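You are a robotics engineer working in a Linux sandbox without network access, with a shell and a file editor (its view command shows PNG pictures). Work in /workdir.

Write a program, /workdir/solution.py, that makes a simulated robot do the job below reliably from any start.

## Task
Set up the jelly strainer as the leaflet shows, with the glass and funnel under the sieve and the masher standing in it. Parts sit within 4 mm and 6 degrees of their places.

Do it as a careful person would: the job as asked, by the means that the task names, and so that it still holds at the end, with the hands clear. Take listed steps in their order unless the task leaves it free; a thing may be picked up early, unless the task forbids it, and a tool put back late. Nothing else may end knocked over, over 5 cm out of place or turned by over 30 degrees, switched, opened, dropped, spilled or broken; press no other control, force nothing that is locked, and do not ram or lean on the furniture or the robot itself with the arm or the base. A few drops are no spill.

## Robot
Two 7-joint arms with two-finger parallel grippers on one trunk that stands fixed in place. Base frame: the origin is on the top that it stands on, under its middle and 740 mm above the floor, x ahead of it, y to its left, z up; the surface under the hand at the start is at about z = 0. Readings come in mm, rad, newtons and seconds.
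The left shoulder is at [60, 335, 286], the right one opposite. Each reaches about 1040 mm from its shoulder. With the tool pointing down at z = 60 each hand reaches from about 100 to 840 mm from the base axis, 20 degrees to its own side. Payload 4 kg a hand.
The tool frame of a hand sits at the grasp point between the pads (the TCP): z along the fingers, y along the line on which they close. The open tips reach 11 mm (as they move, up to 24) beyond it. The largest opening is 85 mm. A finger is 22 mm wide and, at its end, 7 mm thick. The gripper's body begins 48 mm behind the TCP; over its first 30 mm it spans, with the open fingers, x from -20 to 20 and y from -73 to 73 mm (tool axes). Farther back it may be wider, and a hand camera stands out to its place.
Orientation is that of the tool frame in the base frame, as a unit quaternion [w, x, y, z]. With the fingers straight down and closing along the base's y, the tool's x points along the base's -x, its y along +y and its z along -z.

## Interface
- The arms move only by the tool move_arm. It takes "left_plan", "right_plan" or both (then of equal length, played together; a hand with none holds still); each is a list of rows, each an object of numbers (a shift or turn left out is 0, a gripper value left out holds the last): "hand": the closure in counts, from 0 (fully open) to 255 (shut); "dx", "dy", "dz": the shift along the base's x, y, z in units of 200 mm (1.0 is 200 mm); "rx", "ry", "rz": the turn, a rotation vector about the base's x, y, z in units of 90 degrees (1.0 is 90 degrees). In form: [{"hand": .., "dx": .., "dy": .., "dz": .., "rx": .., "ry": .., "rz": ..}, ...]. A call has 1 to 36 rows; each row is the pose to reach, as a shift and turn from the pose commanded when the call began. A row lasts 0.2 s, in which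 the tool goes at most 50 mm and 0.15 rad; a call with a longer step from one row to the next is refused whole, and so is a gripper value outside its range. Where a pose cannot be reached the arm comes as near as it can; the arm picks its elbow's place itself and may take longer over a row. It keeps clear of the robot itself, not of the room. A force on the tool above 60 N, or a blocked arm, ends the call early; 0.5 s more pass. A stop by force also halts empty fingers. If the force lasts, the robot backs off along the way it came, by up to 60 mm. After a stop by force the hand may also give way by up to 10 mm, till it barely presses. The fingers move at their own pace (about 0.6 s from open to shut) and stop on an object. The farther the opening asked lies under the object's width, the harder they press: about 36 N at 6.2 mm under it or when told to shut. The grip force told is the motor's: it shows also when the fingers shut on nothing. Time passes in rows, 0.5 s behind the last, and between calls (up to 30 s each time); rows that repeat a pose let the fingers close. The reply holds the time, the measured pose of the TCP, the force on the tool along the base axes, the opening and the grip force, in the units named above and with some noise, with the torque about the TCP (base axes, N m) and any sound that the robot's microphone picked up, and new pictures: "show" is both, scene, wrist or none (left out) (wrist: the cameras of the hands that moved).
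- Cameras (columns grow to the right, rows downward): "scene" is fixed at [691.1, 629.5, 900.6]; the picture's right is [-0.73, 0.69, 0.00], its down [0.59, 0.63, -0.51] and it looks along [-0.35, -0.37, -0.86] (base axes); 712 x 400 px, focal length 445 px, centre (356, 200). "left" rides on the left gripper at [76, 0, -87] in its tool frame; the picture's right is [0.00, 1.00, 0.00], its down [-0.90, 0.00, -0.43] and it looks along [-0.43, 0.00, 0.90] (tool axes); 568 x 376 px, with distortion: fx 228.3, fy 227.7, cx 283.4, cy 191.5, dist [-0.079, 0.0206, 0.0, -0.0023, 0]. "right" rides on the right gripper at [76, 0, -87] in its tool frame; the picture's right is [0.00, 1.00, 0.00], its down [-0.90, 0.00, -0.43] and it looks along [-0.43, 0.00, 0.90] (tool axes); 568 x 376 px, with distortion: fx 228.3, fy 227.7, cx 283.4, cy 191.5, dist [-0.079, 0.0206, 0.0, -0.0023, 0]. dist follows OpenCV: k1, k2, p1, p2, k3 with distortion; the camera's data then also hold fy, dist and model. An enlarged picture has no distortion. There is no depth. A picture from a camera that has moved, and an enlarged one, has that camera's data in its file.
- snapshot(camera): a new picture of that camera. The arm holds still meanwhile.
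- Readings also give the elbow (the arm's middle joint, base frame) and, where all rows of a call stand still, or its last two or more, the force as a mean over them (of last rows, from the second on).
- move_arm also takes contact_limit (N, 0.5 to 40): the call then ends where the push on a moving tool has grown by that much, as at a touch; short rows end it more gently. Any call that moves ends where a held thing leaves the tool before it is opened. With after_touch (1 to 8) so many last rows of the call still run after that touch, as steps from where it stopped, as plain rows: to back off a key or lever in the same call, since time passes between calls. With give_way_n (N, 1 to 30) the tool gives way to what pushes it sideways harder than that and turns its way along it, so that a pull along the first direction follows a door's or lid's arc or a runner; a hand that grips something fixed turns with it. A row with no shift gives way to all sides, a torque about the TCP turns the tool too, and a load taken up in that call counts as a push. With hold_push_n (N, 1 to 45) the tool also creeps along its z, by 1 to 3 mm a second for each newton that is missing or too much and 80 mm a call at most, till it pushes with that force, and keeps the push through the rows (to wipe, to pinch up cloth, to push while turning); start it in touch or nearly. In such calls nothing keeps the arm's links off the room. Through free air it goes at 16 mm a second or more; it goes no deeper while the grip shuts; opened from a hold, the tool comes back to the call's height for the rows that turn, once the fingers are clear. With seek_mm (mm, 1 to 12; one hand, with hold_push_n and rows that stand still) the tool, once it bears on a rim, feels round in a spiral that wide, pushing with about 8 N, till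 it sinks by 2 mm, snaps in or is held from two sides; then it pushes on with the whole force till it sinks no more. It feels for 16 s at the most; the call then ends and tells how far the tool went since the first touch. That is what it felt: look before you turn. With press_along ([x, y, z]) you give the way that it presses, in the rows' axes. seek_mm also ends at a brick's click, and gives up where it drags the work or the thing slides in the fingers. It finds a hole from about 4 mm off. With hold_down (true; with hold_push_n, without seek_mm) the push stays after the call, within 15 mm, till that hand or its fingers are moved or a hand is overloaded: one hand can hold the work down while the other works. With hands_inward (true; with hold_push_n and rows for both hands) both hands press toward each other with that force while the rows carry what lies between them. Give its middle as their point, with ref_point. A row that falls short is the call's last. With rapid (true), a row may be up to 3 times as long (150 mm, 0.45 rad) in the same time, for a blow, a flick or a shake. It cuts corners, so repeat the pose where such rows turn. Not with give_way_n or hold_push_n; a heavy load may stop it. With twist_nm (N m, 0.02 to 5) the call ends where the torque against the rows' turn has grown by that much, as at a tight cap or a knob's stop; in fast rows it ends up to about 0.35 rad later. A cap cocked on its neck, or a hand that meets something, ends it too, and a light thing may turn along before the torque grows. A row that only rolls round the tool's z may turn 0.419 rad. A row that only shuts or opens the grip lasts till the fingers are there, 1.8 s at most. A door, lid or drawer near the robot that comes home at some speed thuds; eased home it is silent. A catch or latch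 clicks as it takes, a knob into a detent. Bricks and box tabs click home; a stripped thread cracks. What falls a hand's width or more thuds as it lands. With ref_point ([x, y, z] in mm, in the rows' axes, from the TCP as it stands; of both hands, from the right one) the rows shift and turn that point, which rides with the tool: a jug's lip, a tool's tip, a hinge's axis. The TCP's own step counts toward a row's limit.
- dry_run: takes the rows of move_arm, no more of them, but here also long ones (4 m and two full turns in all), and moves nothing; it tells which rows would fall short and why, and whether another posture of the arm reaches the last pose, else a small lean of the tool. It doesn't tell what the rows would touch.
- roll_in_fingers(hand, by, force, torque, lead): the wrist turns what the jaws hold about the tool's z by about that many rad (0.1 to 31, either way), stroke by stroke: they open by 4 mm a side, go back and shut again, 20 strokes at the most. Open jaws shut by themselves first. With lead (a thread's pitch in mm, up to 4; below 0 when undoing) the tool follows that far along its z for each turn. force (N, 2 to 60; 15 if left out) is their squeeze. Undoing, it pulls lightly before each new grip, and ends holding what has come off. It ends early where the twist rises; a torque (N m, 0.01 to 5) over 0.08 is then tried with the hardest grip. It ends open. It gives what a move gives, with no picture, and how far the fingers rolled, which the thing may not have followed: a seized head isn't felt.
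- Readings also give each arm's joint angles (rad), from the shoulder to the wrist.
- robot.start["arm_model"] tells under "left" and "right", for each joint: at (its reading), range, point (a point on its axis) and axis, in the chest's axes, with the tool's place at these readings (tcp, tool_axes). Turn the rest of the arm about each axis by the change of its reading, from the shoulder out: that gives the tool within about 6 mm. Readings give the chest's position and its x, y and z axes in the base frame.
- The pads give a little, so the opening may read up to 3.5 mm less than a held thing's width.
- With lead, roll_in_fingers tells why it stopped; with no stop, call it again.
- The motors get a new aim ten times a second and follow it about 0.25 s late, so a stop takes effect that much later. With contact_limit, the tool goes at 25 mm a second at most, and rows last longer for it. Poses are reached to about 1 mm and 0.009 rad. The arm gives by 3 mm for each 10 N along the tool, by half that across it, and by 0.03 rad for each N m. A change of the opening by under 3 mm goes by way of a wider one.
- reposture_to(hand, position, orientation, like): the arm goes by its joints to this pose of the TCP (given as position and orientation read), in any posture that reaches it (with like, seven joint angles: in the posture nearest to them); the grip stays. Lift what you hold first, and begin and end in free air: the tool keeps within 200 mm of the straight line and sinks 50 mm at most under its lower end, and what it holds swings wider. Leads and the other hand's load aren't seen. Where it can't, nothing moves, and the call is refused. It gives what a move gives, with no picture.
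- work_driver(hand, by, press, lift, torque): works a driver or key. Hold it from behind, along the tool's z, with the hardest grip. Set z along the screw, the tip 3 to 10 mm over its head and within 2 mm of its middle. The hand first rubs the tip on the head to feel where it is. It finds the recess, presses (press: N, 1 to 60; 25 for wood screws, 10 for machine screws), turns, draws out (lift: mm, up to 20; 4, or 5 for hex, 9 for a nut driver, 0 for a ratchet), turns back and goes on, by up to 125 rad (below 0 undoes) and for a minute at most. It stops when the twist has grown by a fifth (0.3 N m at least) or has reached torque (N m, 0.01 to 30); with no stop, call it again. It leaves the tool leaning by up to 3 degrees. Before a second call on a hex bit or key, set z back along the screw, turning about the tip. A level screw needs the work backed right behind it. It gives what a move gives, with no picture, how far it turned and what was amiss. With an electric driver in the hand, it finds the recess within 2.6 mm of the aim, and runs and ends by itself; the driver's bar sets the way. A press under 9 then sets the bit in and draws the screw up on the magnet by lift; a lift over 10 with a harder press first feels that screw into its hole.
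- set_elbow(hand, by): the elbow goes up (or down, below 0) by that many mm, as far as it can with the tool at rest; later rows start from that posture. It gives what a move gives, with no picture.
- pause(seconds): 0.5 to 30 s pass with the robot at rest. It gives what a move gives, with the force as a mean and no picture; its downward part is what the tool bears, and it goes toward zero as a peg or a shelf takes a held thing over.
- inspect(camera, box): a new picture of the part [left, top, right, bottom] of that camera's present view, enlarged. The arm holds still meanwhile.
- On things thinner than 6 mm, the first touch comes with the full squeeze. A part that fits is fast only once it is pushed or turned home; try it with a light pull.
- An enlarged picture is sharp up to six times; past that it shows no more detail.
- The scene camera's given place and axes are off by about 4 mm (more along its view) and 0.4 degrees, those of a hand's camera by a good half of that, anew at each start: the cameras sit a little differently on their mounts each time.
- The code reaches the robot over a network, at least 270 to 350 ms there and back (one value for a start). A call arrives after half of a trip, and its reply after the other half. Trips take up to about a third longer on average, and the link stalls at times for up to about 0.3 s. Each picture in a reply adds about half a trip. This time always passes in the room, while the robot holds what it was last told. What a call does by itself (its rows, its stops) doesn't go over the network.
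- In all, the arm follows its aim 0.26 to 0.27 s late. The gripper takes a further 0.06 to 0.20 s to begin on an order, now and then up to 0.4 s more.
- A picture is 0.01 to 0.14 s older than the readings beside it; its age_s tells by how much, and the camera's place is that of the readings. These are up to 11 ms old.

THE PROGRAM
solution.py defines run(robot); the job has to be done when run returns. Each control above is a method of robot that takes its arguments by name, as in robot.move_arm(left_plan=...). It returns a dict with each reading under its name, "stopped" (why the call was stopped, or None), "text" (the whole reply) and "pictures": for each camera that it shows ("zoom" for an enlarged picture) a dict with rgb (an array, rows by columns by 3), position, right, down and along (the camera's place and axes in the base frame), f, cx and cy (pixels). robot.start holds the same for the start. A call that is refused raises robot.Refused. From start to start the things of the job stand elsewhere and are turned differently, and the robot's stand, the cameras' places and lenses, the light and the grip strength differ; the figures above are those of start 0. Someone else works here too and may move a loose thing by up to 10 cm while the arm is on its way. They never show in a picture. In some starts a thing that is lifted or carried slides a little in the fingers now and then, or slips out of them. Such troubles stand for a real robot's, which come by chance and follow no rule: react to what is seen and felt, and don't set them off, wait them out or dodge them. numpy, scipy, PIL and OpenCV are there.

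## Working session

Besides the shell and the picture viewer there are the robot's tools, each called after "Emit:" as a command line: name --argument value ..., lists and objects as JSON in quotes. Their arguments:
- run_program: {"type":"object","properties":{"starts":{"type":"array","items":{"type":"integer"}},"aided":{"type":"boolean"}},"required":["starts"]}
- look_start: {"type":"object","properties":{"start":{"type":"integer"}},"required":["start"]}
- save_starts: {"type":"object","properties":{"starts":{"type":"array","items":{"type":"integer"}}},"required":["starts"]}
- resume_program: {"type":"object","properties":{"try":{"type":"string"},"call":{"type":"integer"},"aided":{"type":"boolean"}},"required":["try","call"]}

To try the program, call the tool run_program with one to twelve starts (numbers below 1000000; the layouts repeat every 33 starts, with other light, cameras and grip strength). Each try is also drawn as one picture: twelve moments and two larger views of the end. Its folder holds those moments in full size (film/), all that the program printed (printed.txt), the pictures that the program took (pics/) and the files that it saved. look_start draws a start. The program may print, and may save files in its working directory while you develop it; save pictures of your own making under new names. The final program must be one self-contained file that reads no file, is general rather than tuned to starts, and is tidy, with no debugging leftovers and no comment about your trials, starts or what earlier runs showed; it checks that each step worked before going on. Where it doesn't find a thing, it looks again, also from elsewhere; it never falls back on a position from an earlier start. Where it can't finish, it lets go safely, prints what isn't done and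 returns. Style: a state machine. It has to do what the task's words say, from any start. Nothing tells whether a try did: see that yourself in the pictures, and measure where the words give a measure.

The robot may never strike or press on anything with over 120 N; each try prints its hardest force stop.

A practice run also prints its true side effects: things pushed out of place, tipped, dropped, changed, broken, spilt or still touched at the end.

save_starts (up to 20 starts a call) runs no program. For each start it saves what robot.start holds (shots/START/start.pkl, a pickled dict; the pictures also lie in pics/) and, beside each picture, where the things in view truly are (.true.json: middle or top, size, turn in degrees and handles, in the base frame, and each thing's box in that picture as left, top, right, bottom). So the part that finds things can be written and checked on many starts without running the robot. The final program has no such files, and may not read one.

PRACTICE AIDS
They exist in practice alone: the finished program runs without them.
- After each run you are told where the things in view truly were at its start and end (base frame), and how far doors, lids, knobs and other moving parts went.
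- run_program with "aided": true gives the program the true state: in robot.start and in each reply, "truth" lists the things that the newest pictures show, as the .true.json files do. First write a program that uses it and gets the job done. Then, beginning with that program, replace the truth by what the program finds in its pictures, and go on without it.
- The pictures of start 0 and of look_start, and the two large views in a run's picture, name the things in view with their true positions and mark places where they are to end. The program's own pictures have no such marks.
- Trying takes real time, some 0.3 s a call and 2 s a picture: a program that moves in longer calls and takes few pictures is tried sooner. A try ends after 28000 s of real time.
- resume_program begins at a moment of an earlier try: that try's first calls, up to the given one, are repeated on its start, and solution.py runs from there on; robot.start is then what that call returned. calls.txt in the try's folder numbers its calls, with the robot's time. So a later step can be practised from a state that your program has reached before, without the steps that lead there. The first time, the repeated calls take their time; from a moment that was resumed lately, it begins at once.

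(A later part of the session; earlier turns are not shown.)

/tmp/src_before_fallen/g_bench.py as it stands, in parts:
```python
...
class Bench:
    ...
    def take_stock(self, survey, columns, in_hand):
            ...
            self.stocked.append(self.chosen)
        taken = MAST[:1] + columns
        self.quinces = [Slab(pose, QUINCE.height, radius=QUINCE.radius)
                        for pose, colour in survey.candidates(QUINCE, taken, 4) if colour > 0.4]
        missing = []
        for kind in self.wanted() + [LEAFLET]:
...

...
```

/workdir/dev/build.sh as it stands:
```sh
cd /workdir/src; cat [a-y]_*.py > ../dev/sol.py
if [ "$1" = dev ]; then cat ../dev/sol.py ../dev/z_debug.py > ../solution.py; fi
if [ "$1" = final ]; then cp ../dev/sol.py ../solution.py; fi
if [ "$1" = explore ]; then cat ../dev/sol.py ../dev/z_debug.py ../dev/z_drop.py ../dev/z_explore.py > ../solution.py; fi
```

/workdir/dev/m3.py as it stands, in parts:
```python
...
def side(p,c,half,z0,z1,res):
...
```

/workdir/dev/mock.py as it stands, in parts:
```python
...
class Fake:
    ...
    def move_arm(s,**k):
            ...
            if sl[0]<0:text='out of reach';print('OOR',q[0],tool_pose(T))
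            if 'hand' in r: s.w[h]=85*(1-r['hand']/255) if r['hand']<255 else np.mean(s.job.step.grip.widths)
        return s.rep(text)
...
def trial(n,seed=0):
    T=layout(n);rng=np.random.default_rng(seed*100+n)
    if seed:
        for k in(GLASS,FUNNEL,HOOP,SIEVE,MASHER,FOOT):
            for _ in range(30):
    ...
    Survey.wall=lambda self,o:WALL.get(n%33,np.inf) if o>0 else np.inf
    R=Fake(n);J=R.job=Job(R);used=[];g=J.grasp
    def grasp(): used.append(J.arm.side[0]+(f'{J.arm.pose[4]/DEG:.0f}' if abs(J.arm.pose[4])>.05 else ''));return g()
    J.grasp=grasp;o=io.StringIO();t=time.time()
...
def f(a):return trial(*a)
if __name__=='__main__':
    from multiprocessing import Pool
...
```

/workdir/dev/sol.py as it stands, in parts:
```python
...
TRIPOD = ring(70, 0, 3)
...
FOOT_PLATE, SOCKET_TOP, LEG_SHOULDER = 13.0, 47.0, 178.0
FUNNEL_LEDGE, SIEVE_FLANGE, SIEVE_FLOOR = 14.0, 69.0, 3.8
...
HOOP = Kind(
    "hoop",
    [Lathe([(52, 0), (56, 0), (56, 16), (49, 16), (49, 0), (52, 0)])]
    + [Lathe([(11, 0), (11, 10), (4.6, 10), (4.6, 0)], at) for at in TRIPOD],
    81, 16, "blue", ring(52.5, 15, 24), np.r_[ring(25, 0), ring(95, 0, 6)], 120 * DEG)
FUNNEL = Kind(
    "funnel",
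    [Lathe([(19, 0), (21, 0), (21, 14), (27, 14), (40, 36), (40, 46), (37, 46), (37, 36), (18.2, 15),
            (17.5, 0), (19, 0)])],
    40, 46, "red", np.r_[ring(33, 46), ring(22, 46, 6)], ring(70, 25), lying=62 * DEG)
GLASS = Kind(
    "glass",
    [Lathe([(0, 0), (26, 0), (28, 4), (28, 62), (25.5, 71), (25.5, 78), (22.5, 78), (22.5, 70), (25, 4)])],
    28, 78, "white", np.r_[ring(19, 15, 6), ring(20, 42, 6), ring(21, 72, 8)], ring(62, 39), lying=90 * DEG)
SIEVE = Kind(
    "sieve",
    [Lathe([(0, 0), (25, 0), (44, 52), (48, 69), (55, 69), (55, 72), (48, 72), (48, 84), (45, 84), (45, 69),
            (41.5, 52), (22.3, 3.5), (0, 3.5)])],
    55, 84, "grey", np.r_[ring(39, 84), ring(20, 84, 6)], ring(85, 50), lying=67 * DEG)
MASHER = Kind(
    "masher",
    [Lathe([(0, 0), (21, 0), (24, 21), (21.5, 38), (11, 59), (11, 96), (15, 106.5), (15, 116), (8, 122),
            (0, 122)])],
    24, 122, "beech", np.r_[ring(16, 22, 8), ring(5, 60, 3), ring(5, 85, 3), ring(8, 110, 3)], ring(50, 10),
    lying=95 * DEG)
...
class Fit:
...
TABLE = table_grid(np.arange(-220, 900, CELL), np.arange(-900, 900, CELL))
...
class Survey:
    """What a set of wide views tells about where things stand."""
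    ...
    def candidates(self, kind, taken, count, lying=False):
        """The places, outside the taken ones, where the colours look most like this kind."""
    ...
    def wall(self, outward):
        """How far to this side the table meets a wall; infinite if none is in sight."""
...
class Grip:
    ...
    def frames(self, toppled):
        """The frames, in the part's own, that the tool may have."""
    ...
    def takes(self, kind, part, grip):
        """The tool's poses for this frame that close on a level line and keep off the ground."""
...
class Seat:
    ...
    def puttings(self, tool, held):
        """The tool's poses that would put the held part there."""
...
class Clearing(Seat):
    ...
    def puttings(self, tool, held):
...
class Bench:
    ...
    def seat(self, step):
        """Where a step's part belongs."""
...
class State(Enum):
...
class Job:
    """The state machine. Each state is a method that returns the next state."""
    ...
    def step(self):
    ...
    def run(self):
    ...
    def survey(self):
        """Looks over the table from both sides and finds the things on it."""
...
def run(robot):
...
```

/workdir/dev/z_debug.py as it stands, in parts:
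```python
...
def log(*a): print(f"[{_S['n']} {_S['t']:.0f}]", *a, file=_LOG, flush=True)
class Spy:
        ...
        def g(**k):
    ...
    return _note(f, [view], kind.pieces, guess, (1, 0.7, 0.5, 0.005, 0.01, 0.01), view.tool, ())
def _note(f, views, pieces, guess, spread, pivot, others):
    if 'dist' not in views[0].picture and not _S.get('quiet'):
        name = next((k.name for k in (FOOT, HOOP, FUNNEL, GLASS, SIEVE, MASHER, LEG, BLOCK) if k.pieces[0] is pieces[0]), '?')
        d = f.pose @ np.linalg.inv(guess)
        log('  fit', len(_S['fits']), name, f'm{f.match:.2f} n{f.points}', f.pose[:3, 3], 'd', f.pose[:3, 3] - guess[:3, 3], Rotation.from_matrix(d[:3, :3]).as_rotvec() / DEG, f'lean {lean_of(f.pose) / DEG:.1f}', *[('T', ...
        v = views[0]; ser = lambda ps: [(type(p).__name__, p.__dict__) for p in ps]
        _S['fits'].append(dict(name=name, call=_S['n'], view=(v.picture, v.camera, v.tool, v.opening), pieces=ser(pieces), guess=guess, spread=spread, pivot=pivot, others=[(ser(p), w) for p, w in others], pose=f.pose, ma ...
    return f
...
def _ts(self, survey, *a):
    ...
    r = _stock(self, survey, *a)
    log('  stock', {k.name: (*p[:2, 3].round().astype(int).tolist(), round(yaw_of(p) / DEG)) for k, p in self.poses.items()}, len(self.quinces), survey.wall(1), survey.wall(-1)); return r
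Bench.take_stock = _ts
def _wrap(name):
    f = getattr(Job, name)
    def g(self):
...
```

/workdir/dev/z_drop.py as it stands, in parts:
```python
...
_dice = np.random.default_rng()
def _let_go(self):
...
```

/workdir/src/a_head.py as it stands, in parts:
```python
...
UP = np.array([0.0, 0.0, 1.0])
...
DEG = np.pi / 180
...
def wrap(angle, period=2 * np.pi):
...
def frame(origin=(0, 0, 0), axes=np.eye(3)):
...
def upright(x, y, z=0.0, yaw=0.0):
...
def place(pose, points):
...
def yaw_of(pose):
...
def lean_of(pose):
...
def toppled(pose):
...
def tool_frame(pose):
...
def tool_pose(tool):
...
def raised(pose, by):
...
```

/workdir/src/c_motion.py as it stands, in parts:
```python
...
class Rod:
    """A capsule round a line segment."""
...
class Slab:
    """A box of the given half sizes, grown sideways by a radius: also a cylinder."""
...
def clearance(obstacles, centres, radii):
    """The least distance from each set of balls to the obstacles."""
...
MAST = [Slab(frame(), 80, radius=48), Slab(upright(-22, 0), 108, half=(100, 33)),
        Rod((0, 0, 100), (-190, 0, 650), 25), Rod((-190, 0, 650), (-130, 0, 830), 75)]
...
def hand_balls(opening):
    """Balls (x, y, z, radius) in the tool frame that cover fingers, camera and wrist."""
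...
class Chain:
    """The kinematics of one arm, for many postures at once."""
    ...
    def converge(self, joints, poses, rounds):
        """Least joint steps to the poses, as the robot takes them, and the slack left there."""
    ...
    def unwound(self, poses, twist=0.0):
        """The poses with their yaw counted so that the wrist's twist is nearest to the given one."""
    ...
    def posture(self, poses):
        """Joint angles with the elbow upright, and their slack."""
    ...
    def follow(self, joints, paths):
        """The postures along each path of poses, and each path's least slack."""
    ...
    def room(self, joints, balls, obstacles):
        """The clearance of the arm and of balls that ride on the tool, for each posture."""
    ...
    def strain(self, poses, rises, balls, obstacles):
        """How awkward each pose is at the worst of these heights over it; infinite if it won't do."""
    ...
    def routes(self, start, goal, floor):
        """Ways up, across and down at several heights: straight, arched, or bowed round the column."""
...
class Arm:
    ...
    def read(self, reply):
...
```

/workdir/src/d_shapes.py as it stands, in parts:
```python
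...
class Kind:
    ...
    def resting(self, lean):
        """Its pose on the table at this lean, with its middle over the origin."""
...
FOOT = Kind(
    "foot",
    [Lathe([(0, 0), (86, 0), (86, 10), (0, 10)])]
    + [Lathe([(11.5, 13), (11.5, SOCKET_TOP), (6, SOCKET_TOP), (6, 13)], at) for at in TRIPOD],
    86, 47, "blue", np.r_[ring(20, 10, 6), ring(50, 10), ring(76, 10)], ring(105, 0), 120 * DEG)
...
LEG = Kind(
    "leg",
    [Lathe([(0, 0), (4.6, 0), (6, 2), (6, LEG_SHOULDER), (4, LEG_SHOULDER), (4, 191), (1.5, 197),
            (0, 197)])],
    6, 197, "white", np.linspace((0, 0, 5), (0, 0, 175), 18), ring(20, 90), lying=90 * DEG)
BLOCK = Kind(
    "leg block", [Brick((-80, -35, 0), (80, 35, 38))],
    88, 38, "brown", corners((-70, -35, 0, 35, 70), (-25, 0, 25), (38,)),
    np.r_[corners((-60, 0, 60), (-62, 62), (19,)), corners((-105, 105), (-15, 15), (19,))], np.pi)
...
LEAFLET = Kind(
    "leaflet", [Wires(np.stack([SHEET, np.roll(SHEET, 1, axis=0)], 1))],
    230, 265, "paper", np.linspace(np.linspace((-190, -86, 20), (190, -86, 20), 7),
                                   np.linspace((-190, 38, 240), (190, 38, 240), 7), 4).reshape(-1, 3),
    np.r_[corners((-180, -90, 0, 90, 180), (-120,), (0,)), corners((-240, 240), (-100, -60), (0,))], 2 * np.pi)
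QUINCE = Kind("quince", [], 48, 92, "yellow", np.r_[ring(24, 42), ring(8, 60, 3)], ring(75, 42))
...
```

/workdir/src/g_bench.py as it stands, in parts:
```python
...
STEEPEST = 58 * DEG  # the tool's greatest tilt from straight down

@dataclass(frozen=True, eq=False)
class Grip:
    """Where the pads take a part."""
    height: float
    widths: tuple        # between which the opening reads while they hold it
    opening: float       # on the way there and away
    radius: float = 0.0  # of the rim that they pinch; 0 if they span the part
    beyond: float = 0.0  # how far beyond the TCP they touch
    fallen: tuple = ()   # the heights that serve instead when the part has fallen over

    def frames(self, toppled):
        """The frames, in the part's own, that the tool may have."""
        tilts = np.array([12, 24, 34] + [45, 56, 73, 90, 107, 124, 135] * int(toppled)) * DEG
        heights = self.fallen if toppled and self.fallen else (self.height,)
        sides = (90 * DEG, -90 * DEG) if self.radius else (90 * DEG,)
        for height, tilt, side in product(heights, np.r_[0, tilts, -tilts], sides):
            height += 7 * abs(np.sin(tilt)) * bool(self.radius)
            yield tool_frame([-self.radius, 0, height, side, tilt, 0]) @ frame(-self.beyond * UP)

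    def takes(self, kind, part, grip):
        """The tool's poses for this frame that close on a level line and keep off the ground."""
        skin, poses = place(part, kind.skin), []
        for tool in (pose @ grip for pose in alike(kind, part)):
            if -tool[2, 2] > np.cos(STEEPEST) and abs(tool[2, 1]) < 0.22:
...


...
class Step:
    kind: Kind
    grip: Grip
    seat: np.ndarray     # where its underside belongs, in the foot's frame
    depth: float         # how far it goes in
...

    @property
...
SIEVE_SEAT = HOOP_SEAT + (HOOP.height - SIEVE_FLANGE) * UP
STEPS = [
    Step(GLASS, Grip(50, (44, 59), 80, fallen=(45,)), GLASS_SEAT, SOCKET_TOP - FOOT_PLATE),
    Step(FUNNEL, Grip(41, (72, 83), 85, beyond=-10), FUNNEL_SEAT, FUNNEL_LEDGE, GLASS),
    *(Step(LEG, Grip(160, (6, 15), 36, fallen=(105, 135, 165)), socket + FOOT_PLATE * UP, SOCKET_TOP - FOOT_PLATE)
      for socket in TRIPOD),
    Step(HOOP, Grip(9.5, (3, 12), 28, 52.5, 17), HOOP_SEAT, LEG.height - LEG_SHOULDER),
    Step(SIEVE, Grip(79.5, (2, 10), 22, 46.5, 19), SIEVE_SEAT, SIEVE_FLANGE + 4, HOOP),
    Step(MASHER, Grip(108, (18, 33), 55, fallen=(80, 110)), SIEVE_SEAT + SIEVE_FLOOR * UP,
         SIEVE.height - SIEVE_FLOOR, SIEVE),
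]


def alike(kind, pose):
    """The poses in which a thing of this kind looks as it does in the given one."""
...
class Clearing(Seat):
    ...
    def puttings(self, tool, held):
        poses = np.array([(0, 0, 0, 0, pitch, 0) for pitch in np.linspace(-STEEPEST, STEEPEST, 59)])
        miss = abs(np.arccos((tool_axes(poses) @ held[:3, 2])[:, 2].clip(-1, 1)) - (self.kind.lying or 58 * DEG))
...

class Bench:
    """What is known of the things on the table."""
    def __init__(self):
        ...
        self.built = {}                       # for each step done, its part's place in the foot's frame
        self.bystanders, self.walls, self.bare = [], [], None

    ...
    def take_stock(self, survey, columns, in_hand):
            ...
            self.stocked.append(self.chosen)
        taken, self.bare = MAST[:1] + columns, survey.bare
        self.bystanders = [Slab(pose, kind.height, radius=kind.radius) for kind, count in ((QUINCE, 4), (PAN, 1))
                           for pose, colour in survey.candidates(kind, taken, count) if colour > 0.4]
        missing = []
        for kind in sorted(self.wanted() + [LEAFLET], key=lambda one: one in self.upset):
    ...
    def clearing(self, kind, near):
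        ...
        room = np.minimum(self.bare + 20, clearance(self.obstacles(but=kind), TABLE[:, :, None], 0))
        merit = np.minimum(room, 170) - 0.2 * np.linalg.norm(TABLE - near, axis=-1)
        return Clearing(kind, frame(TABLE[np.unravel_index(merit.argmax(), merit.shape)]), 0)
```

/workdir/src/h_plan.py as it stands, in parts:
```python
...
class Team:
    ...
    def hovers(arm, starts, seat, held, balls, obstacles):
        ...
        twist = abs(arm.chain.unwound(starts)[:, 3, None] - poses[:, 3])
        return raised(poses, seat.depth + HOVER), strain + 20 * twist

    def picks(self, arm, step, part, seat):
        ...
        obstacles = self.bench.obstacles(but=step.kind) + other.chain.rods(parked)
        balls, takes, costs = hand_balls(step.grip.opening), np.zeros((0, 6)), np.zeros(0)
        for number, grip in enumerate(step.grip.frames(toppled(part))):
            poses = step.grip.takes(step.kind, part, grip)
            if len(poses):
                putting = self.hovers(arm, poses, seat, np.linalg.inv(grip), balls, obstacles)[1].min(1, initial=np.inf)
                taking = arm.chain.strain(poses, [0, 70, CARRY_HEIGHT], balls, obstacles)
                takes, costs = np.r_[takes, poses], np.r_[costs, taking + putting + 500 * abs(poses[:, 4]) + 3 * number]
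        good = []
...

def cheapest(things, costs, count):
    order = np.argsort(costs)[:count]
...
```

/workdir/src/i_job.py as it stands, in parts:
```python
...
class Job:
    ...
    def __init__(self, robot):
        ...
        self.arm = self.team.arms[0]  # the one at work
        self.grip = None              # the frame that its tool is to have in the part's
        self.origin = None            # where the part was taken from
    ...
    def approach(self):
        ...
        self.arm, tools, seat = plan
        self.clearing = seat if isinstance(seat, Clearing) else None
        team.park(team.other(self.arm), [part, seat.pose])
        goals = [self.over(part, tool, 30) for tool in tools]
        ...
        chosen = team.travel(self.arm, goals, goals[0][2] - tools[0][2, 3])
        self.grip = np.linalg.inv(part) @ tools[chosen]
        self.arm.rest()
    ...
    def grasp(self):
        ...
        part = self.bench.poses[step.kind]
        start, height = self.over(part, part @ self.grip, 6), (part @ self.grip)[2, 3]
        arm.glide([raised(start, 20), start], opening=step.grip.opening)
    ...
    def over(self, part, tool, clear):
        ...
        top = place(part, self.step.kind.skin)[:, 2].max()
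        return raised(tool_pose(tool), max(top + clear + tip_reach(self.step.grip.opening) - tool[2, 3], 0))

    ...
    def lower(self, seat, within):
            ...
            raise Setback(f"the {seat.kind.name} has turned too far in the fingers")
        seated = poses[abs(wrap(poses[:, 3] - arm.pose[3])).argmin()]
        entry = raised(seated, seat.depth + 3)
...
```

```bash
cd /workdir; sed -i '/^PAN = /d' src/d_shapes.py; python - <<'E'
p='/workdir/src/g_bench.py';s=open(p).read()
s=s.replace('''        self.bystanders = [Slab(pose, kind.height, radius=kind.radius) for kind, count in ((QUINCE, 4), (PAN, 1))
                           for pose, colour in survey.candidates(kind, taken, count) if colour > 0.4]
''','''        self.quinces = [Slab(pose, QUINCE.height, radius=QUINCE.radius)
                        for pose, colour in survey.candidates(QUINCE, taken, 4) if colour > 0.4]
''').replace('bystanders','quinces')
open(p,'w').write(s)
p='/workdir/dev/mock.py';s=open(p).read()
s=s.replace("    R=Fake(n);J=","    Survey.bare=np.clip(np.minimum(TABLE[...,0]+60,650-abs(TABLE[...,1])),0,999)\n    if seed==-1:return T\n    R=Fake(n);J=").replace("seed*100+n","abs(seed)*100+n").replace("    if seed:\n","    if seed>0:\n")
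open(p,'w').write(s)
E
cat > dev/mockfall.py <<'E'
from mock import *
def fall(a):
    n,i,lean=a;T=trial(n,-1);rng=np.random.default_rng(n*10+i);step=STEPS[i];k=step.kind
    R=Fake(n);J=R.job=Job(R);B=J.bench
    B.built={s:s.seat for s in STEPS[:i]};B.stocked=B.stocked[:max(0,min(3,4-i))];B.poses={a:b[0] for a,b in T.items() if a in B.wanted()+[BLOCK,LEAFLET] and a is not k}
    src=T[BLOCK if k is LEG else k][0][:3,3]
    for _ in range(999):
        c=src+rng.uniform(0,1)*(T[FOOT][0][:3,3]-src)+rng.normal(0,70,3);p=upright(c[0],c[1],0,rng.uniform(0,7))@k.resting(lean*DEG if lean else k.lying)
        if clearance(B.obstacles()+[Rod((60,y,0),(60,y,99),50) for y in(330,-330)],place(p,k.skin),0)>.5 and c[0]>0:break
    T[k]=[p];B.upset[k]=[]
    sol.fit_fallen=lambda v,k,g,o:Fit(g,.9*bool(v),99)
    used=[];g=J.grasp;lg=J.let_go;to=J.tick_off
    def grasp(): used.append(J.arm.side[0]+f'{J.arm.pose[4]/DEG:.0f}');return g()
    def let_go(b): used.append(f'>{J.arm.pose[4]/DEG:.0f}');lg(b);T[k]=[frame(2*UP)@B.poses[k]]
    J.grasp=grasp;J.let_go=let_go;ns=J.next_step;J.next_step=lambda:State.DONE if step in B.built else ns()
    for arm in J.team.free:arm.calibrated=True
    o=io.StringIO();t=time.time()
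    with contextlib.redirect_stdout(o):J.run()
    return f"{n} {k.name}{i} {'OK' if step in B.built else 'FAIL'} {c[:2].round()} {yaw_of(p)/DEG:.0f} {' '.join(used)} cpu{time.time()-t:.0f} "+o.getvalue().replace(f'lay_down: the {k.name} had to be laid down for a new grip\n','').replace('\n','; ')[:90]
if __name__=='__main__':
    from multiprocessing import Pool
    with Pool(2) as P:
        for r in P.imap(fall,eval(sys.argv[1])):print(r,flush=True)
E
sh dev/build.sh dev; cd dev; OMP_NUM_THREADS=1 timeout 570 python mockfall.py "[(n,[0,1,2,3,4,6,7][n%7],0) for n in range(28)]+[(n,[0,1,5,6][n%4],180) for n in range(8)]" 2>&1 | tail -40 | cut -c1-170
```

```text
0 glass0 FAIL [405.  54.] -67  cpu39 approach: the glass is out of reach; approach: the glass is out of reach; approach: the gl
1 funnel1 OK [254. 116.] 142 r-6 >56 cpu5 
2 leg2 FAIL [149. 292.] -92  cpu71 approach: the leg is out of reach; approach: the leg is out of reach; approach: the leg is
3 leg3 OK [ 176. -147.] -121 r-17 >-16 r35 >-56 cpu14 
4 leg4 FAIL [334. 133.] 79  cpu58 approach: the leg is out of reach; approach: the leg is out of reach; approach: the leg is
5 sieve6 OK [238.   2.] -19 r-11 >56 cpu13 
6 masher7 OK [380. 182.] -120 l-39 >56 cpu7 
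7 glass0 OK [214. 209.] -63 r34 >-56 cpu7 
8 funnel1 OK [194.  77.] 80 r-6 >56 cpu7 
9 leg2 OK [345. 107.] 108 r34 >34 r-34 >56 cpu21 
10 leg3 OK [286. 347.] -16 l34 >-56 cpu6 
11 leg4 FAIL [ 91. 274.] 41  cpu54 approach: the leg is out of reach; approach: the leg is out of reach; approach: the leg is
12 sieve6 OK [332. -61.] 41 r-11 >56 cpu9 
13 masher7 OK [ 409. -248.] -163 l-5 >-6 l-40 >56 cpu14 
14 glass0 OK [479. 437.] -136 l34 >-56 cpu9 
15 funnel1 OK [137. 190.] -171 r11 >12 r-5 >56 cpu11 
16 leg2 OK [273. 218.] 151 r-0 >0 r34 >-56 cpu16 
17 leg3 OK [553. 272.] -51 l-34 >56 cpu6 
18 leg4 OK [531. 311.] -138 l0 >0 l34 >-56 cpu11 
19 sieve6 OK [ 329. -255.] 27 r-11 >56 cpu7 
20 masher7 OK [400. 309.] 25 l-5 >-4 l38 >-56 cpu12 
21 glass0 OK [334. 136.] -110 l34 >-56 cpu6 
22 funnel1 OK [419. 400.] 128 l-6 >56 cpu4 
23 leg2 OK [245. 262.] 80 r34 >34 r-34 >56 cpu16 
24 leg3 OK [213.  29.] 131 r-34 >56 cpu4 
25 leg4 OK [461. 178.] -128 l34 >-56 cpu5 
26 sieve6 OK [ 181. -381.] 178 r-40 >-40 r-11 >56 cpu15 
27 masher7 OK [112. -91.] -121 r-12 >-12 r-39 >56 cpu10 
0 glass0 OK [364. 291.] 0 l-45 >46 l-33 >56 cpu10 
1 funnel1 FAIL [223. 384.] 0  cpu18 approach: the funnel is out of reach; approach: the funnel is out of reach; approach: the 
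2 hoop5 FAIL [  35. -153.] 0  cpu42 approach: the hoop is out of reach; approach: the hoop is out of reach; approach: the hoop
3 sieve6 OK [ 388. -556.] 0 r45 >-58 r-4 >6 r11 >-56 cpu43 carry: the right arm has no clear way; carry: the right arm has no clear way; carry: the r
4 glass0 FAIL [268.  19.] 0  cpu32 approach: the left arm has no clear way; approach: the left arm has no clear way; approach
5 funnel1 FAIL [363. 539.] 0  cpu26 approach: the funnel is out of reach; approach: the funnel is out of reach; approach: the 
6 hoop5 OK [116. 191.] 0 r45 >-58 r-21 >56 cpu15 
7 sieve6 OK [306. -92.] 0 r45 >-58 r-21 >56 cpu20 
```

```bash
cd /workdir; python - <<'E'
p='/workdir/src/h_plan.py';s=open(p).read()
s=s.replace("return raised(poses, seat.depth + HOVER), strain + 20 * twist","return raised(poses, seat.depth + HOVER), strain + 20 * twist + 350 * poses[:, 4] ** 2")
open(p,'w').write(s)
E
sh dev/build.sh dev; cd dev; cat > mk4.py <<'E'
from mockfall import *
sol.PATIENCE=1
op=Team.picks
def picks(self,arm,step,part,seat):
    r=op(self,arm,step,part,seat)
    if isinstance(seat,Clearing):
        ob=self.bench.obstacles(but=step.kind);balls=hand_balls(step.grip.opening);rows=[]
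        for g in step.grip.frames(True):
            P=step.grip.takes(step.kind,part,g)
            if not len(P):continue
            q,sl=arm.chain.posture(P);room=arm.chain.room(q,balls,ob);hv=self.hovers(arm,P,seat,np.linalg.inv(g),balls,ob);put=hv[1].min(1,initial=np.inf);tk=arm.chain.strain(P,[0,70,130],balls,ob)
            j=np.argmax(np.minimum(sl*100,room));pp=seat.puttings(tool_frame(P[0]),np.linalg.inv(g))
            rows.append((min(sl[j]*100,room[j]),f"p{P[j,4]/DEG:.0f} z{P[j,2]:.0f} s{sl[j]:.2f} r{room[j]:.0f} tk{tk.min():.0f} put{put[j]:.0f}"+(f"/{pp[0,4]/DEG:.0f}z{pp[0,2]:.0f}" if len(pp) else '')))
        print(' ',arm.side[0],seat.pose[:2,3],'; '.join(b for a,b in sorted(rows)[::-1][:5]),file=sys.stderr)
    return r
Team.picks=picks
for a in eval(sys.argv[1]):print(fall(a)[:50],file=sys.stderr)
E
OMP_NUM_THREADS=1 python mk4.py "[(0,0,0),(2,2,0),(4,4,0),(11,4,0),(1,1,180),(2,5,180)]"
```

```text
  l [270. 385.] p34 z28 s0.22 r-6 tkinf put135/34z28; p-34 z28 s0.22 r-6 tkinf put132/-34z28; p-45 z28 s0.13 r-6 tkinf putinf/-46z29; p45 z28 s0.13 r-6 tkinf put269/44z28; p17 z28 s0.28 r-11 tkinf put277/16z28
  r [ 495. -455.] p34 z28 s0.25 r-6 tkinf put176/34z28; p-34 z28 s0.34 r-6 tkinf put204/-34z28; p45 z28 s0.23 r-6 tkinf put260/44z28; p-45 z28 s0.36 r-6 tkinf putinf/-46z29; p-17 z28 s0.32 r-11 tkinf put47/-16z28
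0 glass0 FAIL [405.  54.] -67  cpu5 approach: the 
  l [510. 405.] p34 z28 s-0.04 r8 tkinf put182/34z6; p34 z28 s0.05 r-6 tkinf put181/34z6; p17 z28 s-0.10 r5 tkinf put88/16z9; p45 z26 s0.06 r-10 tkinf put265/44z8; p17 z28 s-0.19 r0 tkinf put85/16z8
  r [ 450. -385.] p0 z26 s0.34 r45 tk0 put5/0z6; p0 z26 s0.33 r39 tk0 put7/0z6; p17 z28 s0.31 r44 tk0 put33/16z8; p17 z28 s0.31 r34 tk0 put34/16z8; p-17 z28 s0.23 r40 tk17 put34/-16z7
2 leg2 FAIL [149. 292.] -92  cpu10 approach: the l
  l [215. 225.] p-17 z28 s0.22 r-3 tkinf put254/-16z9; p17 z28 s0.22 r-3 tkinf put254/16z9; p0 z26 s0.24 r-5 tkinf putinf/0z6; p0 z26 s0.24 r-5 tkinf put678/0z6; p-17 z28 s0.27 r-5 tkinf putinf/-16z6
  r [185. 165.] p17 z28 s0.08 r-3 tkinf put61/16z9; p-17 z28 s0.21 r-3 tkinf put61/-16z9; p0 z26 s0.09 r-5 tkinf put34/0z6; p0 z26 s0.33 r-5 tkinf put34/0z6; p-17 z28 s0.12 r-5 tkinf put61/-16z6
4 leg4 FAIL [334. 133.] 79  cpu10 approach: the le
  l [150. 415.] p-34 z28 s-0.02 r-4 tkinf put441/-34z6; p45 z26 s0.03 r-5 tkinf put484/44z9; p-45 z26 s0.13 r-5 tkinf putinf/-46z6; p56 z24 s0.02 r-6 tkinf put657/56z6; p34 z28 s-0.02 r-11 tkinf put425/34z6
  r [ 335. -300.] p0 z26 s0.33 r35 tk0 put93/0z6; p17 z28 s0.32 r35 tk0 put50/16z7; p-17 z28 s0.32 r35 tk0 put84/-16z7; p0 z26 s0.25 r24 tk38 put139/0z6; p0 z26 s0.33 r24 tk38 put120/0z6
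11 leg4 FAIL [ 91. 274.] 41  cpu9 approach: the le
  l [105. 275.] p56 z18 s0.13 r29 tk363 putinf/-58z33; p45 z19 s0.12 r18 tk344 putinf/-58z35; p-45 z19 s0.22 r-13 tkinf putinf/58z35; p-56 z18 s-0.26 r-63 tkinf putinf/58z33
  r [ 605. -250.] p45 z19 s0.15 r5 tk180 putinf/-58z35; p56 z18 s0.34 r-3 tkinf putinf/-58z33; p-45 z19 s0.17 r-13 tkinf put429/58z35; p-56 z18 s0.04 r-63 tkinf put407/58z33
1 funnel1 FAIL [223. 384.] 0  cpu4 approach: the f
  l [510. 405.] p45 z26 s0.24 r61 tk0 put473/-58z82; p56 z24 s0.20 r24 tk38 put473/-58z81; p45 z26 s0.19 r34 tkinf put410/-58z82; p56 z24 s0.14 r39 tk52 put410/-58z81; p-45 z26 s0.31 r3 tkinf put379/58z82
  r [ 450. -385.] p45 z26 s0.04 r19 tk304 put389/-58z82; p56 z24 s0.03 r39 tkinf put389/-58z81; p-45 z26 s0.21 r3 tkinf put389/58z82; p-45 z26 s-0.04 r3 tkinf put408/58z82; p45 z26 s-0.04 r35 tkinf put408/-58z82
2 hoop5 FAIL [  35. -153.] 0  cpu6 approach: the h
```

```bash
cd /workdir; python - <<'E'
p='/workdir/src/g_bench.py';s=open(p).read()
a=s.index("@dataclass(frozen=True, eq=False)\nclass Grip");b=s.index("    def takes(")
s=s[:a]+'''@dataclass(frozen=True, eq=False)
class Grip:
    """Where the pads take a part."""
    heights: tuple       # on the part, the best first
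    widths: tuple        # between which the opening reads while they hold it
    opening: float       # on the way there and away
    beyond: float = 0.0  # how far beyond the TCP they touch
    radius: float = 0.0  # of the rim that they pinch; 0 if they span the part

    def frames(self, part):
        """The frames, in the part's own, that the tool may have."""
        tilts = np.array([12, 24, 34] + [45, 56, 73, 90, 107, 124, 135] * int(toppled(part))) * DEG
        sides = (90 * DEG, -90 * DEG) if self.radius else (90 * DEG,)
        for height, tilt, side in product(self.heights, np.r_[0, tilts, -tilts], sides):
            height += 7 * abs(np.sin(tilt)) * bool(self.radius) * np.sign(np.cos(tilt))
            yield tool_frame([-self.radius, 0, height, side, tilt, 0]) @ frame(-self.beyond * UP)

'''+s[b:]
s=s.replace('''    grip: Grip
    seat: np.ndarray ''','''    seat: np.ndarray ''')
a=s.index("STEPS = [");b=s.index("def alike(")
s=s[:a]+'''STEPS = [
    Step(GLASS, GLASS_SEAT, SOCKET_TOP - FOOT_PLATE),
    Step(FUNNEL, FUNNEL_SEAT, FUNNEL_LEDGE, GLASS),
    *(Step(LEG, socket + FOOT_PLATE * UP, SOCKET_TOP - FOOT_PLATE) for socket in TRIPOD),
    Step(HOOP, HOOP_SEAT, LEG.height - LEG_SHOULDER),
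    Step(SIEVE, SIEVE_SEAT, SIEVE_FLANGE + 4, HOOP),
    Step(MASHER, SIEVE_SEAT + SIEVE_FLOOR * UP, SIEVE.height - SIEVE_FLOOR, SIEVE),
]


'''+s[b:]
s=s.replace('''@dataclass(frozen=True, eq=False)
class Step:''','''GRIPS = {  # for a part that stands, and for one that has fallen over
    GLASS: (Grip((50,), (44, 59), 80), Grip((42,), (44, 59), 68, 11)),
    FUNNEL: (Grip((41,), (72, 83), 85, -10), Grip((41,), (72, 83), 85)),
    LEG: (Grip((160,), (6, 15), 36), Grip((105, 135, 165, 60), (6, 15), 24, 15)),
    HOOP: (Grip((9.5,), (3, 12), 28, 17, 52.5),) * 2,
    SIEVE: (Grip((79.5,), (2, 10), 22, 19, 46.5),) * 2,
    MASHER: (Grip((108,), (18, 33), 55), Grip((78,), (18, 33), 40, 10)),
}


def grip_for(kind, part):
    return GRIPS[kind][int(toppled(part))]


@dataclass(frozen=True, eq=False)
class Step:''')
a=s.index("        poses = np.array([(0, 0, 0, 0, pitch, 0)");b=s.index("class Bench:")
s=s[:a]+'''        def miss(pitch):
            part = tool_frame([0, 0, 0, 0, pitch, 0]) @ held
            return abs(lean_of(part) - (self.kind.lying or 48 * DEG)) + 0.05 * abs(pitch)

        best, poses = min(np.linspace(-STEEPEST, STEEPEST, 59), key=miss), []
        for pitch in {best, np.clip(best, -46 * DEG, 46 * DEG)}:
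            tool = tool_frame([0, 0, 0, tool_pose(tool)[3], pitch, 0])
            under = np.r_[place(tool @ held, self.kind.middle)[:2], place(tool @ held, self.kind.skin)[:, 2].min()]
            poses += [tool_pose(self.pose @ upright(0, 0, 0, turn) @ frame(-under) @ tool)
                      for turn in np.arange(24) * 15 * DEG] * int(miss(pitch) < 24 * DEG)
        return np.reshape(poses, (-1, 6))


'''+s[b:]
s=s.replace('''        taken, self.bare = MAST[:1] + columns, survey.bare
''','''        taken = MAST[:1] + columns
        self.bare = np.minimum(survey.bare, clearance(taken, TABLE[:, :, None], 30))
''').replace("- 0.2 * np.linalg.norm(TABLE - near","- 0.25 * np.linalg.norm(TABLE - near")
open(p,'w').write(s)
p='/workdir/src/h_plan.py';s=open(p).read()
s=s.replace('''        balls, takes, costs = hand_balls(step.grip.opening), np.zeros((0, 6)), np.zeros(0)
        for number, grip in enumerate(step.grip.frames(toppled(part))):
            poses = step.grip.takes(step.kind, part, grip)
''','''        grip = grip_for(step.kind, part)
        balls, takes, costs = hand_balls(grip.opening), np.zeros((0, 6)), np.zeros(0)
        for number, hold in enumerate(grip.frames(part)):
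            poses = grip.takes(step.kind, part, hold)
''').replace("seat, np.linalg.inv(grip), balls","seat, np.linalg.inv(hold), balls").replace("500 * abs(poses[:, 4]) + 3 * number]","tilting(poses) + 3 * number]").replace("20 * twist + 350 * poses[:, 4] ** 2","20 * twist + tilting(poses)")
s=s.replace('''def cheapest(''','''def tilting(poses):
    return 150 * abs(poses[:, 4]) + 450 * poses[:, 4] ** 2


def cheapest(''')
open(p,'w').write(s)
p='/workdir/src/i_job.py';s=open(p).read()
s=s.replace("self.grip = None              # the frame that its tool is to have in the part's","self.grip = GRIPS[GLASS][0]   # how it takes the part\n        self.hold = None              # the frame that its tool is to have in the part's")
s=s.replace("self.grip = np.linalg.inv(part)","self.hold = np.linalg.inv(part)").replace("@ self.grip","@ self.hold").replace("self.step.grip","self.grip").replace("step.grip","self.grip")
s=s.replace("        self.clearing = seat if isinstance(seat, Clearing) else None\n","        self.grip, self.clearing = grip_for(step.kind, part), seat if isinstance(seat, Clearing) else None\n")
s=s.replace("seated = poses[abs(wrap(poses[:, 3] - arm.pose[3])).argmin()]","seated = poses[abs(wrap(poses[:, 3:] - arm.pose[3:])).sum(1).argmin()]")
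open(p,'w').write(s)
E
sed -i 's/s.job.step.grip/s.job.grip/' dev/mock.py; sed -i 's/step\.grip/grip_for(step.kind,part)/g; s/frames(True)/frames(part)/' dev/mk4.py; sed -i 's/def takes(self, kind, part, grip)/def takes(self, kind, part, hold)/; s/(pose @ grip for pose/(pose @ hold for pose/' src/g_bench.py; sh dev/build.sh dev; cd dev; cat > mk5.py <<'E'
from mockfall import *
sol.PATIENCE=1
orig=Chain.route;cnt=[0]
def route(self,joints,start,goal,balls,obstacles,floor,sink):
    r=orig(self,joints,start,goal,balls,obstacles,floor,sink)
    if r is None and cnt[0]<2 and (len(balls)>30 or sink):
        cnt[0]+=1
        st=self.unwound(start,self.sense*joints[6]);paths=np.array(list(self.routes(st,self.unwound(goal),floor)));P,sl=self.follow(joints,paths);room=self.room(P,balls,obstacles)
        print('FAIL',st,self.unwound(goal),joints,file=sys.stderr);se=self.converge(P[:,-1],raised(paths[:,-1],-sink),4)[1]
        for i in np.argsort(-np.minimum(sl*300,room.min(1)))[:2]:
            j=room[i].argmin();w=np.argmin([self.room(P[i,j][None],balls,[o])[0] for o in obstacles])
            print('  ',i,sl[i].round(2),se[i].round(2),room[i,[0,-1]],room[i].min().round(),j,w,len(obstacles),P[i,-1],file=sys.stderr)
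    return r
Chain.route=route
for a in eval(sys.argv[1]):cnt[0]=0;print(fall(a)[:70],file=sys.stderr)
E
OMP_NUM_THREADS=1 python mk5.py "[(2,2,0),(11,4,0),(2,5,180),(4,0,180),(3,6,180)]" 2>&1 | sed -E 's/ +/ /g'
```

```text
2 leg2 FAIL [149. 292.] -92 cpu8 approach: the leg is out of reach; N
11 leg4 FAIL [ 91. 274.] 41 cpu9 approach: the leg is out of reach; N
FAIL [ -3.18 -191.6 44.01 2.63 0.98 -0. ] [562.21 426.1 101.69 4.73 -1.01 -0. ] [ 2.67 1.18 0.78 1.71 0.44 0.63 -2.11]
 18 -0.03 0.24 [38.55 39.49] -52.0 6 2 27 [-0.41 1.14 0.46 1.19 -1.07 1.8 -0.5 ]
 13 -0.02 0.16 [38.55 39.49] -52.0 6 2 27 [-0.34 1.17 0.62 1.19 -1.17 1.88 -0.46]
FAIL [ -3.18 -191.6 44.01 2.63 0.98 -0. ] [554.97 438.89 101.69 4.99 -1.01 0. ] [ 2.67 1.18 0.78 1.71 0.44 0.63 -2.11]
 15 0.04 0.19 [38.55 36.66] -52.0 6 2 27 [-0.3 1.14 0.77 1.46 -1.35 1.85 -0.41]
 11 0.09 0.25 [38.55 36.66] -52.0 6 2 27 [-0.34 1.11 0.69 1.46 -1.3 1.8 -0.42]
2 hoop5 FAIL [ 35. -153.] 0 cpu6 approach: the hoop is out of reach;
4 glass0 FAIL [268. 19.] 0 l-45 >44 cpu9 Not in place: glass, funnel,
3 sieve6 FAIL [ 388. -556.] 0 r56 >-46 cpu6 Not in place: sieve, mashe
```

```bash
cd /workdir; cat > dev/z_some.py <<'E'
_carry0 = Job.carry
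def _carry(self):
    i = STEPS.index(self.step)
    if i not in _S.setdefault('tried', set()):
        _S['tried'].add(i)
        if _dice.uniform() < _ODDS[i]: _let_go(self)
    return _carry0(self)
Job.carry = _carry
E
cat >> dev/build.sh <<'E'
if [ "$1" = drop ]; then (cat ../dev/sol.py ../dev/z_debug.py ../dev/z_drop.py ../dev/z_some.py; echo "_ODDS = $2") > ../solution.py; fi
E
python - <<'E'
p='/workdir/dev/z_debug.py';s=open(p).read()
s=s.replace('''def _note(''','''_fallen = fit_fallen
def fit_fallen(views, kind, guess, others=()):
    _S['quiet'] = 1; f = _fallen(views, kind, guess, others); _S['quiet'] = 0
    if views and 'dist' in views[0].picture: _S.setdefault('wide', []).append(f"{kind.name[:3]}{place(f.pose, kind.middle).round().astype(int).tolist()}l{lean_of(f.pose) / DEG:.0f}:{f.match:.2f}".replace(' ', ''))
    return _note(f, views, kind.pieces, guess, (0,) * 6, None, others) if views else f
def _note(''')
s=s.replace("f'lean {lean_of(f.pose) / DEG:.1f}', *[('T', t['centre'][:2], t['foot_top_z']) for t in _S['truth'] if t['name'].endswith(name) and np.linalg.norm(t['centre'][:2] - f.pose[:2, 3]) < 20])",
"f'lean {lean_of(f.pose) / DEG:.1f}', *[f\"E{(mid - t['centre']).round(1)} {t['tilt']:.0f}\" for t in _S['truth'] if t['name'].endswith(name) and np.linalg.norm(t['centre'] - mid) < 40])")
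s=s.replace("        d = f.pose @ np.linalg.inv(guess)\n","        d = f.pose @ np.linalg.inv(guess); mid = place(f.pose, next((k.middle for k in (FOOT, HOOP, FUNNEL, GLASS, SIEVE, MASHER, LEG, BLOCK) if k.name == name), UP))\n")
s=s.replace("view=(v.picture, v.camera, v.tool, v.opening), pieces","view=(v.picture, v.camera, v.tool, v.opening), views=[(v.picture, v.camera, v.tool, v.opening) for v in views], pieces")
s=s.replace("survey.wall(-1)); return r","survey.wall(-1))\n    if _S.get('wide'): log('  wide', *_S.pop('wide'))\n    return r")
open(p,'w').write(s)
E
cat > dev/story.py <<'E'
import re,sys,glob,numpy as np
def num(s): return ','.join(f'{float(x):.0f}' for x in s.split())
for d in sorted(glob.glob(f'/workdir/runs/{int(sys.argv[1]):03d}_start{sys.argv[2] if sys.argv[2:] else "*"}')):
    print('==',d.split('/')[-1],end='');on=False;st=''
    for l in open(d+'/log.txt'):
        m=re.match(r'\[(\d+) \d+\] ([A-Z_]+) (.*)',l)
        if m and m[2]=='DROP': print('\n'+m[1],'DROP',m[3].split('[')[0],num(m[3].split('[')[1][:-1]),end=' | ');on=True
        elif m and m[2] in('SETBACK','REFUSED'):
            if m[3]!='the held thing left the tool': print(('' if on else '\n')+f'<{m[1]} {st[:3]}: '+re.sub(r'the |; the comm.*|stopped in ','',m[3])[:70]+'>',end=' ')
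            on=True
        elif m:
            if m[2]=='APPROACH' and st=='CHECK': on=False
            st=m[2]
        if 'Error' in l: print(l.strip())
        m=re.search(r'fit (\d+) (\S+) .*?m([\d.]+) n(\d+) \[(.*?)\] d \[(.*?)\] \[(.*?)\] lean (\S+) ?(E\[(.*?)\] (\d+))?',l)
        if m and on and (m[2]!='foot' or float(m[3])<.6):
            print(f"{st[:3]}{m[1]}{'f'*(m[2]=='foot')} m{m[3][1:]} l{float(m[8]):.0f}"+(f"/{m[11]} e{np.linalg.norm(np.array(m[10].split(),float)):.0f}" if m[9] else ' e?')+(f" @{num(m[5])}" if st=='EXAMINE' else f" d{np.linalg.norm(np.array(m[6].split(),float)):.0f}"),end='; ')
    print()
E
sh dev/build.sh drop "[.6,.6,.4,.4,.4,.6,.7,.8]"
```

```text
(no output)
```

Emit:
run_program --starts '[6,17,18,21]' --aided true

```text
start 6: the program ran to its end; ended at 643 s after 261 calls; force stops 0; side effects: none; picture: runs/018_start6/film.png
truly, at the start (base frame, mm): strainer foot middle [309.0, 323.0, 24.0], turned -10.0 degrees; strainer leg middle [645.0, 386.0, 107.0], turned -157.0 degrees; strainer leg middle [599.0, 367.0, 107.0], turned -157.0 degrees; strainer leg middle [553.0, 347.0, 107.0], turned -157.0 degrees; jelly glass middle [599.0, 134.0, 39.0], turned 7.0 degrees; jam funnel middle [503.0, 195.0, 23.0], turned 6.0 degrees; sieve hoop middle [111.0, 165.0, 8.0], turned -128.0 degrees; cone sieve middle [332.0, -12.0, 42.0], turned 34.0 degrees; wooden masher middle [428.0, 96.0, 61.0], turned -124.0 degrees; leaflet middle [702.0, -6.0, 133.0], turned -130.0 degrees; windfall quince middle [338.0, -303.0, 42.0], turned -135.0 degrees; leg block middle [599.0, 367.0, 19.0], turned -157.0 degrees; windfall quince middle [219.0, -305.0, 42.0], turned -35.0 degrees
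truly, at the end (base frame, mm): strainer foot middle [309.0, 323.0, 24.0], turned -10.0 degrees; strainer leg middle [243.0, 299.0, 112.0], turned -172.0 degrees; strainer leg middle [321.0, 392.0, 112.0], turned -142.0 degrees; strainer leg middle [363.0, 278.0, 112.0], turned -171.0 degrees; jelly glass middle [309.0, 323.0, 52.0], turned 7.0 degrees; jam funnel middle [308.0, 323.0, 100.0], turned 5.0 degrees; sieve hoop middle [318.0, 315.0, 199.0], turned -130.0 degrees; cone sieve middle [256.0, -39.0, 40.0], turned 46.0 degrees; wooden masher middle [428.0, 96.0, 61.0], turned -124.0 degrees; windfall quince middle [219.0, -305.0, 42.0], turned -35.0 degrees; windfall quince middle [338.0, -303.0, 42.0], turned -135.0 degrees; windfall quince middle [295.0, -405.0, 37.0], turned -85.0 degrees
carry: the held thing left the tool
carry: the held thing left the tool
approach: out of reach
examine: the left arm has no clear way
examine: the left arm has no clear way
examine: the left arm has no clear way
examine: the left arm has no clear way
examine: the left arm has no clear way
examine: the left arm has no clear way
Not in place: sieve, masher

start 17: the program ran to its end; ended at 950 s after 342 calls; force stops 0; side effects: none; picture: runs/018_start17/film.png
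truly, at the start (base frame, mm): strainer foot middle [395.0, 272.0, 24.0], turned -136.0 degrees; strainer leg middle [638.0, 428.0, 107.0], turned -125.0 degrees; strainer leg middle [609.0, 387.0, 107.0], turned -125.0 degrees; strainer leg middle [580.0, 346.0, 107.0], turned -125.0 degrees; jelly glass middle [524.0, 199.0, 39.0], turned -159.0 degrees; jam funnel middle [405.0, 489.0, 23.0], turned 99.0 degrees; sieve hoop middle [139.0, 131.0, 8.0], turned -110.0 degrees; cone sieve middle [254.0, -20.0, 42.0], turned 59.0 degrees; wooden masher middle [402.0, 30.0, 61.0], turned 154.0 degrees; leaflet middle [620.0, -24.0, 133.0], turned -148.0 degrees; leg block middle [609.0, 387.0, 19.0], turned -125.0 degrees; windfall quince middle [338.0, -303.0, 42.0], turned -135.0 degrees
truly, at the end (base frame, mm): strainer foot middle [395.0, 272.0, 24.0], turned -136.0 degrees; strainer leg middle [327.0, 254.0, 112.0], turned -128.0 degrees; strainer leg middle [414.0, 339.0, 112.0], turned -125.0 degrees; strainer leg middle [444.0, 222.0, 112.0], turned -128.0 degrees; jelly glass middle [394.0, 273.0, 52.0], turned 19.0 degrees; jam funnel middle [392.0, 273.0, 100.0], turned 90.0 degrees; sieve hoop middle [314.0, 240.0, 19.0], turned -154.0 degrees; cone sieve middle [254.0, -20.0, 42.0], turned 59.0 degrees; wooden masher middle [402.0, 30.0, 61.0], turned 154.0 degrees; windfall quince middle [338.0, -303.0, 42.0], turned -135.0 degrees; windfall quince middle [219.0, -305.0, 42.0], turned -35.0 degrees; windfall quince middle [295.0, -405.0, 37.0], turned -85.0 degrees
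carry: the held thing left the tool
carry: the held thing left the tool
carry: the held thing left the tool
insert: the leg stopped 38 mm short of its seat
approach: the hoop is not where it was
carry: the held thing left the tool
approach: the left arm has no clear way
approach: the left arm has no clear way
approach: the left arm has no clear way
approach: the left arm has no clear way
approach: the left arm has no clear way
approach: the left arm has no clear way
Not in place: hoop, sieve, masher

start 18: the program ran to its end; ended at 884 s after 313 calls; force stops 0; side effects: none; picture: runs/018_start18/film.png
truly, at the start (base frame, mm): strainer foot middle [378.0, 287.0, 24.0], turned -134.0 degrees; strainer leg middle [638.0, 312.0, 107.0], turned -116.0 degrees; strainer leg middle [616.0, 267.0, 107.0], turned -116.0 degrees; strainer leg middle [594.0, 222.0, 107.0], turned -116.0 degrees; jelly glass middle [560.0, 599.0, 39.0], turned 148.0 degrees; jam funnel middle [442.0, 130.0, 23.0], turned -45.0 degrees; sieve hoop middle [176.0, 161.0, 8.0], turned -111.0 degrees; cone sieve middle [386.0, -116.0, 42.0], turned -129.0 degrees; wooden masher middle [327.0, 109.0, 61.0], turned 135.0 degrees; leaflet middle [705.0, 16.0, 133.0], turned -133.0 degrees; leg block middle [616.0, 267.0, 19.0], turned -116.0 degrees
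truly, at the end (base frame, mm): strainer foot middle [378.0, 287.0, 24.0], turned -134.0 degrees; strainer leg middle [638.0, 312.0, 107.0], turned -116.0 degrees; strainer leg middle [616.0, 267.0, 107.0], turned -116.0 degrees; strainer leg middle [594.0, 222.0, 107.0], turned -116.0 degrees; jelly glass middle [378.0, 287.0, 52.0], turned 4.0 degrees; jam funnel middle [346.0, 164.0, 23.0], turned 39.0 degrees; sieve hoop middle [176.0, 161.0, 8.0], turned -111.0 degrees; cone sieve middle [386.0, -116.0, 42.0], turned -129.0 degrees; wooden masher middle [322.0, 96.0, 61.0], turned 132.0 degrees; leaflet middle [705.0, 16.0, 133.0], turned -133.0 degrees; leg block middle [616.0, 267.0, 19.0], turned -116.0 degrees
carry: the held thing left the tool
lay_down: the glass had to be laid down for a new grip
carry: the held thing left the tool
approach: the funnel is out of reach
approach: the funnel is out of reach
examine: the funnel is not where it was
approach: the funnel is out of reach
examine: the funnel is not where it was
examine: the funnel is not where it was
examine: the funnel is not where it was
Not in place: funnel, leg, leg, leg, hoop, sieve, masher
finish: the right arm has no clear way

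start 21: the program ran to its end; ended at 969 s after 372 calls; force stops 0; side effects: none; picture: runs/018_start21/film.png
truly, at the start (base frame, mm): strainer foot middle [265.0, -62.0, 24.0], turned 90.0 degrees; strainer leg middle [214.0, 256.0, 107.0], turned -87.0 degrees; strainer leg middle [217.0, 206.0, 107.0], turned -87.0 degrees; strainer leg middle [220.0, 156.0, 107.0], turned -87.0 degrees; jelly glass middle [399.0, 163.0, 39.0], turned -140.0 degrees; jam funnel middle [93.0, 186.0, 23.0], turned 176.0 degrees; sieve hoop middle [67.0, -155.0, 8.0], turned -89.0 degrees; cone sieve middle [276.0, -287.0, 42.0], turned -122.0 degrees; wooden masher middle [443.0, -83.0, 61.0], turned 31.0 degrees; windfall quince middle [553.0, -476.0, 42.0], turned -90.0 degrees; leaflet middle [591.0, 44.0, 133.0], turned -89.0 degrees; windfall quince middle [471.0, -561.0, 42.0], turned 10.0 degrees; leg block middle [217.0, 206.0, 19.0], turned -87.0 degrees; stewing pan middle [530.0, 455.0, 46.0], turned 75.0 degrees; windfall quince middle [595.0, -578.0, 37.0], turned -40.0 degrees
truly, at the end (base frame, mm): strainer foot middle [265.0, -62.0, 24.0], turned 90.0 degrees; strainer leg middle [300.0, -123.0, 112.0], turned -87.0 degrees; strainer leg middle [195.0, -61.0, 112.0], turned 127.0 degrees; strainer leg middle [300.0, -2.0, 112.0], turned -87.0 degrees; jelly glass middle [264.0, -62.0, 52.0], turned -146.0 degrees; jam funnel middle [263.0, -62.0, 100.0], turned 111.0 degrees; sieve hoop middle [192.0, -73.0, 22.0], turned -49.0 degrees; cone sieve middle [276.0, -287.0, 42.0], turned -122.0 degrees; wooden masher middle [443.0, -83.0, 61.0], turned 31.0 degrees; leg block middle [217.0, 206.0, 19.0], turned -87.0 degrees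; stewing pan middle [530.0, 455.0, 46.0], turned 75.0 degrees
carry: the held thing left the tool
carry: the held thing left the tool
carry: the held thing left the tool
examine: the hoop is not where it was
examine: the hoop is not where it was
examine: the hoop is not where it was
examine: the hoop is not where it was
survey: not found: hoop
survey: not found: hoop
survey: not found: hoop
Not in place: hoop, sieve, masher
```

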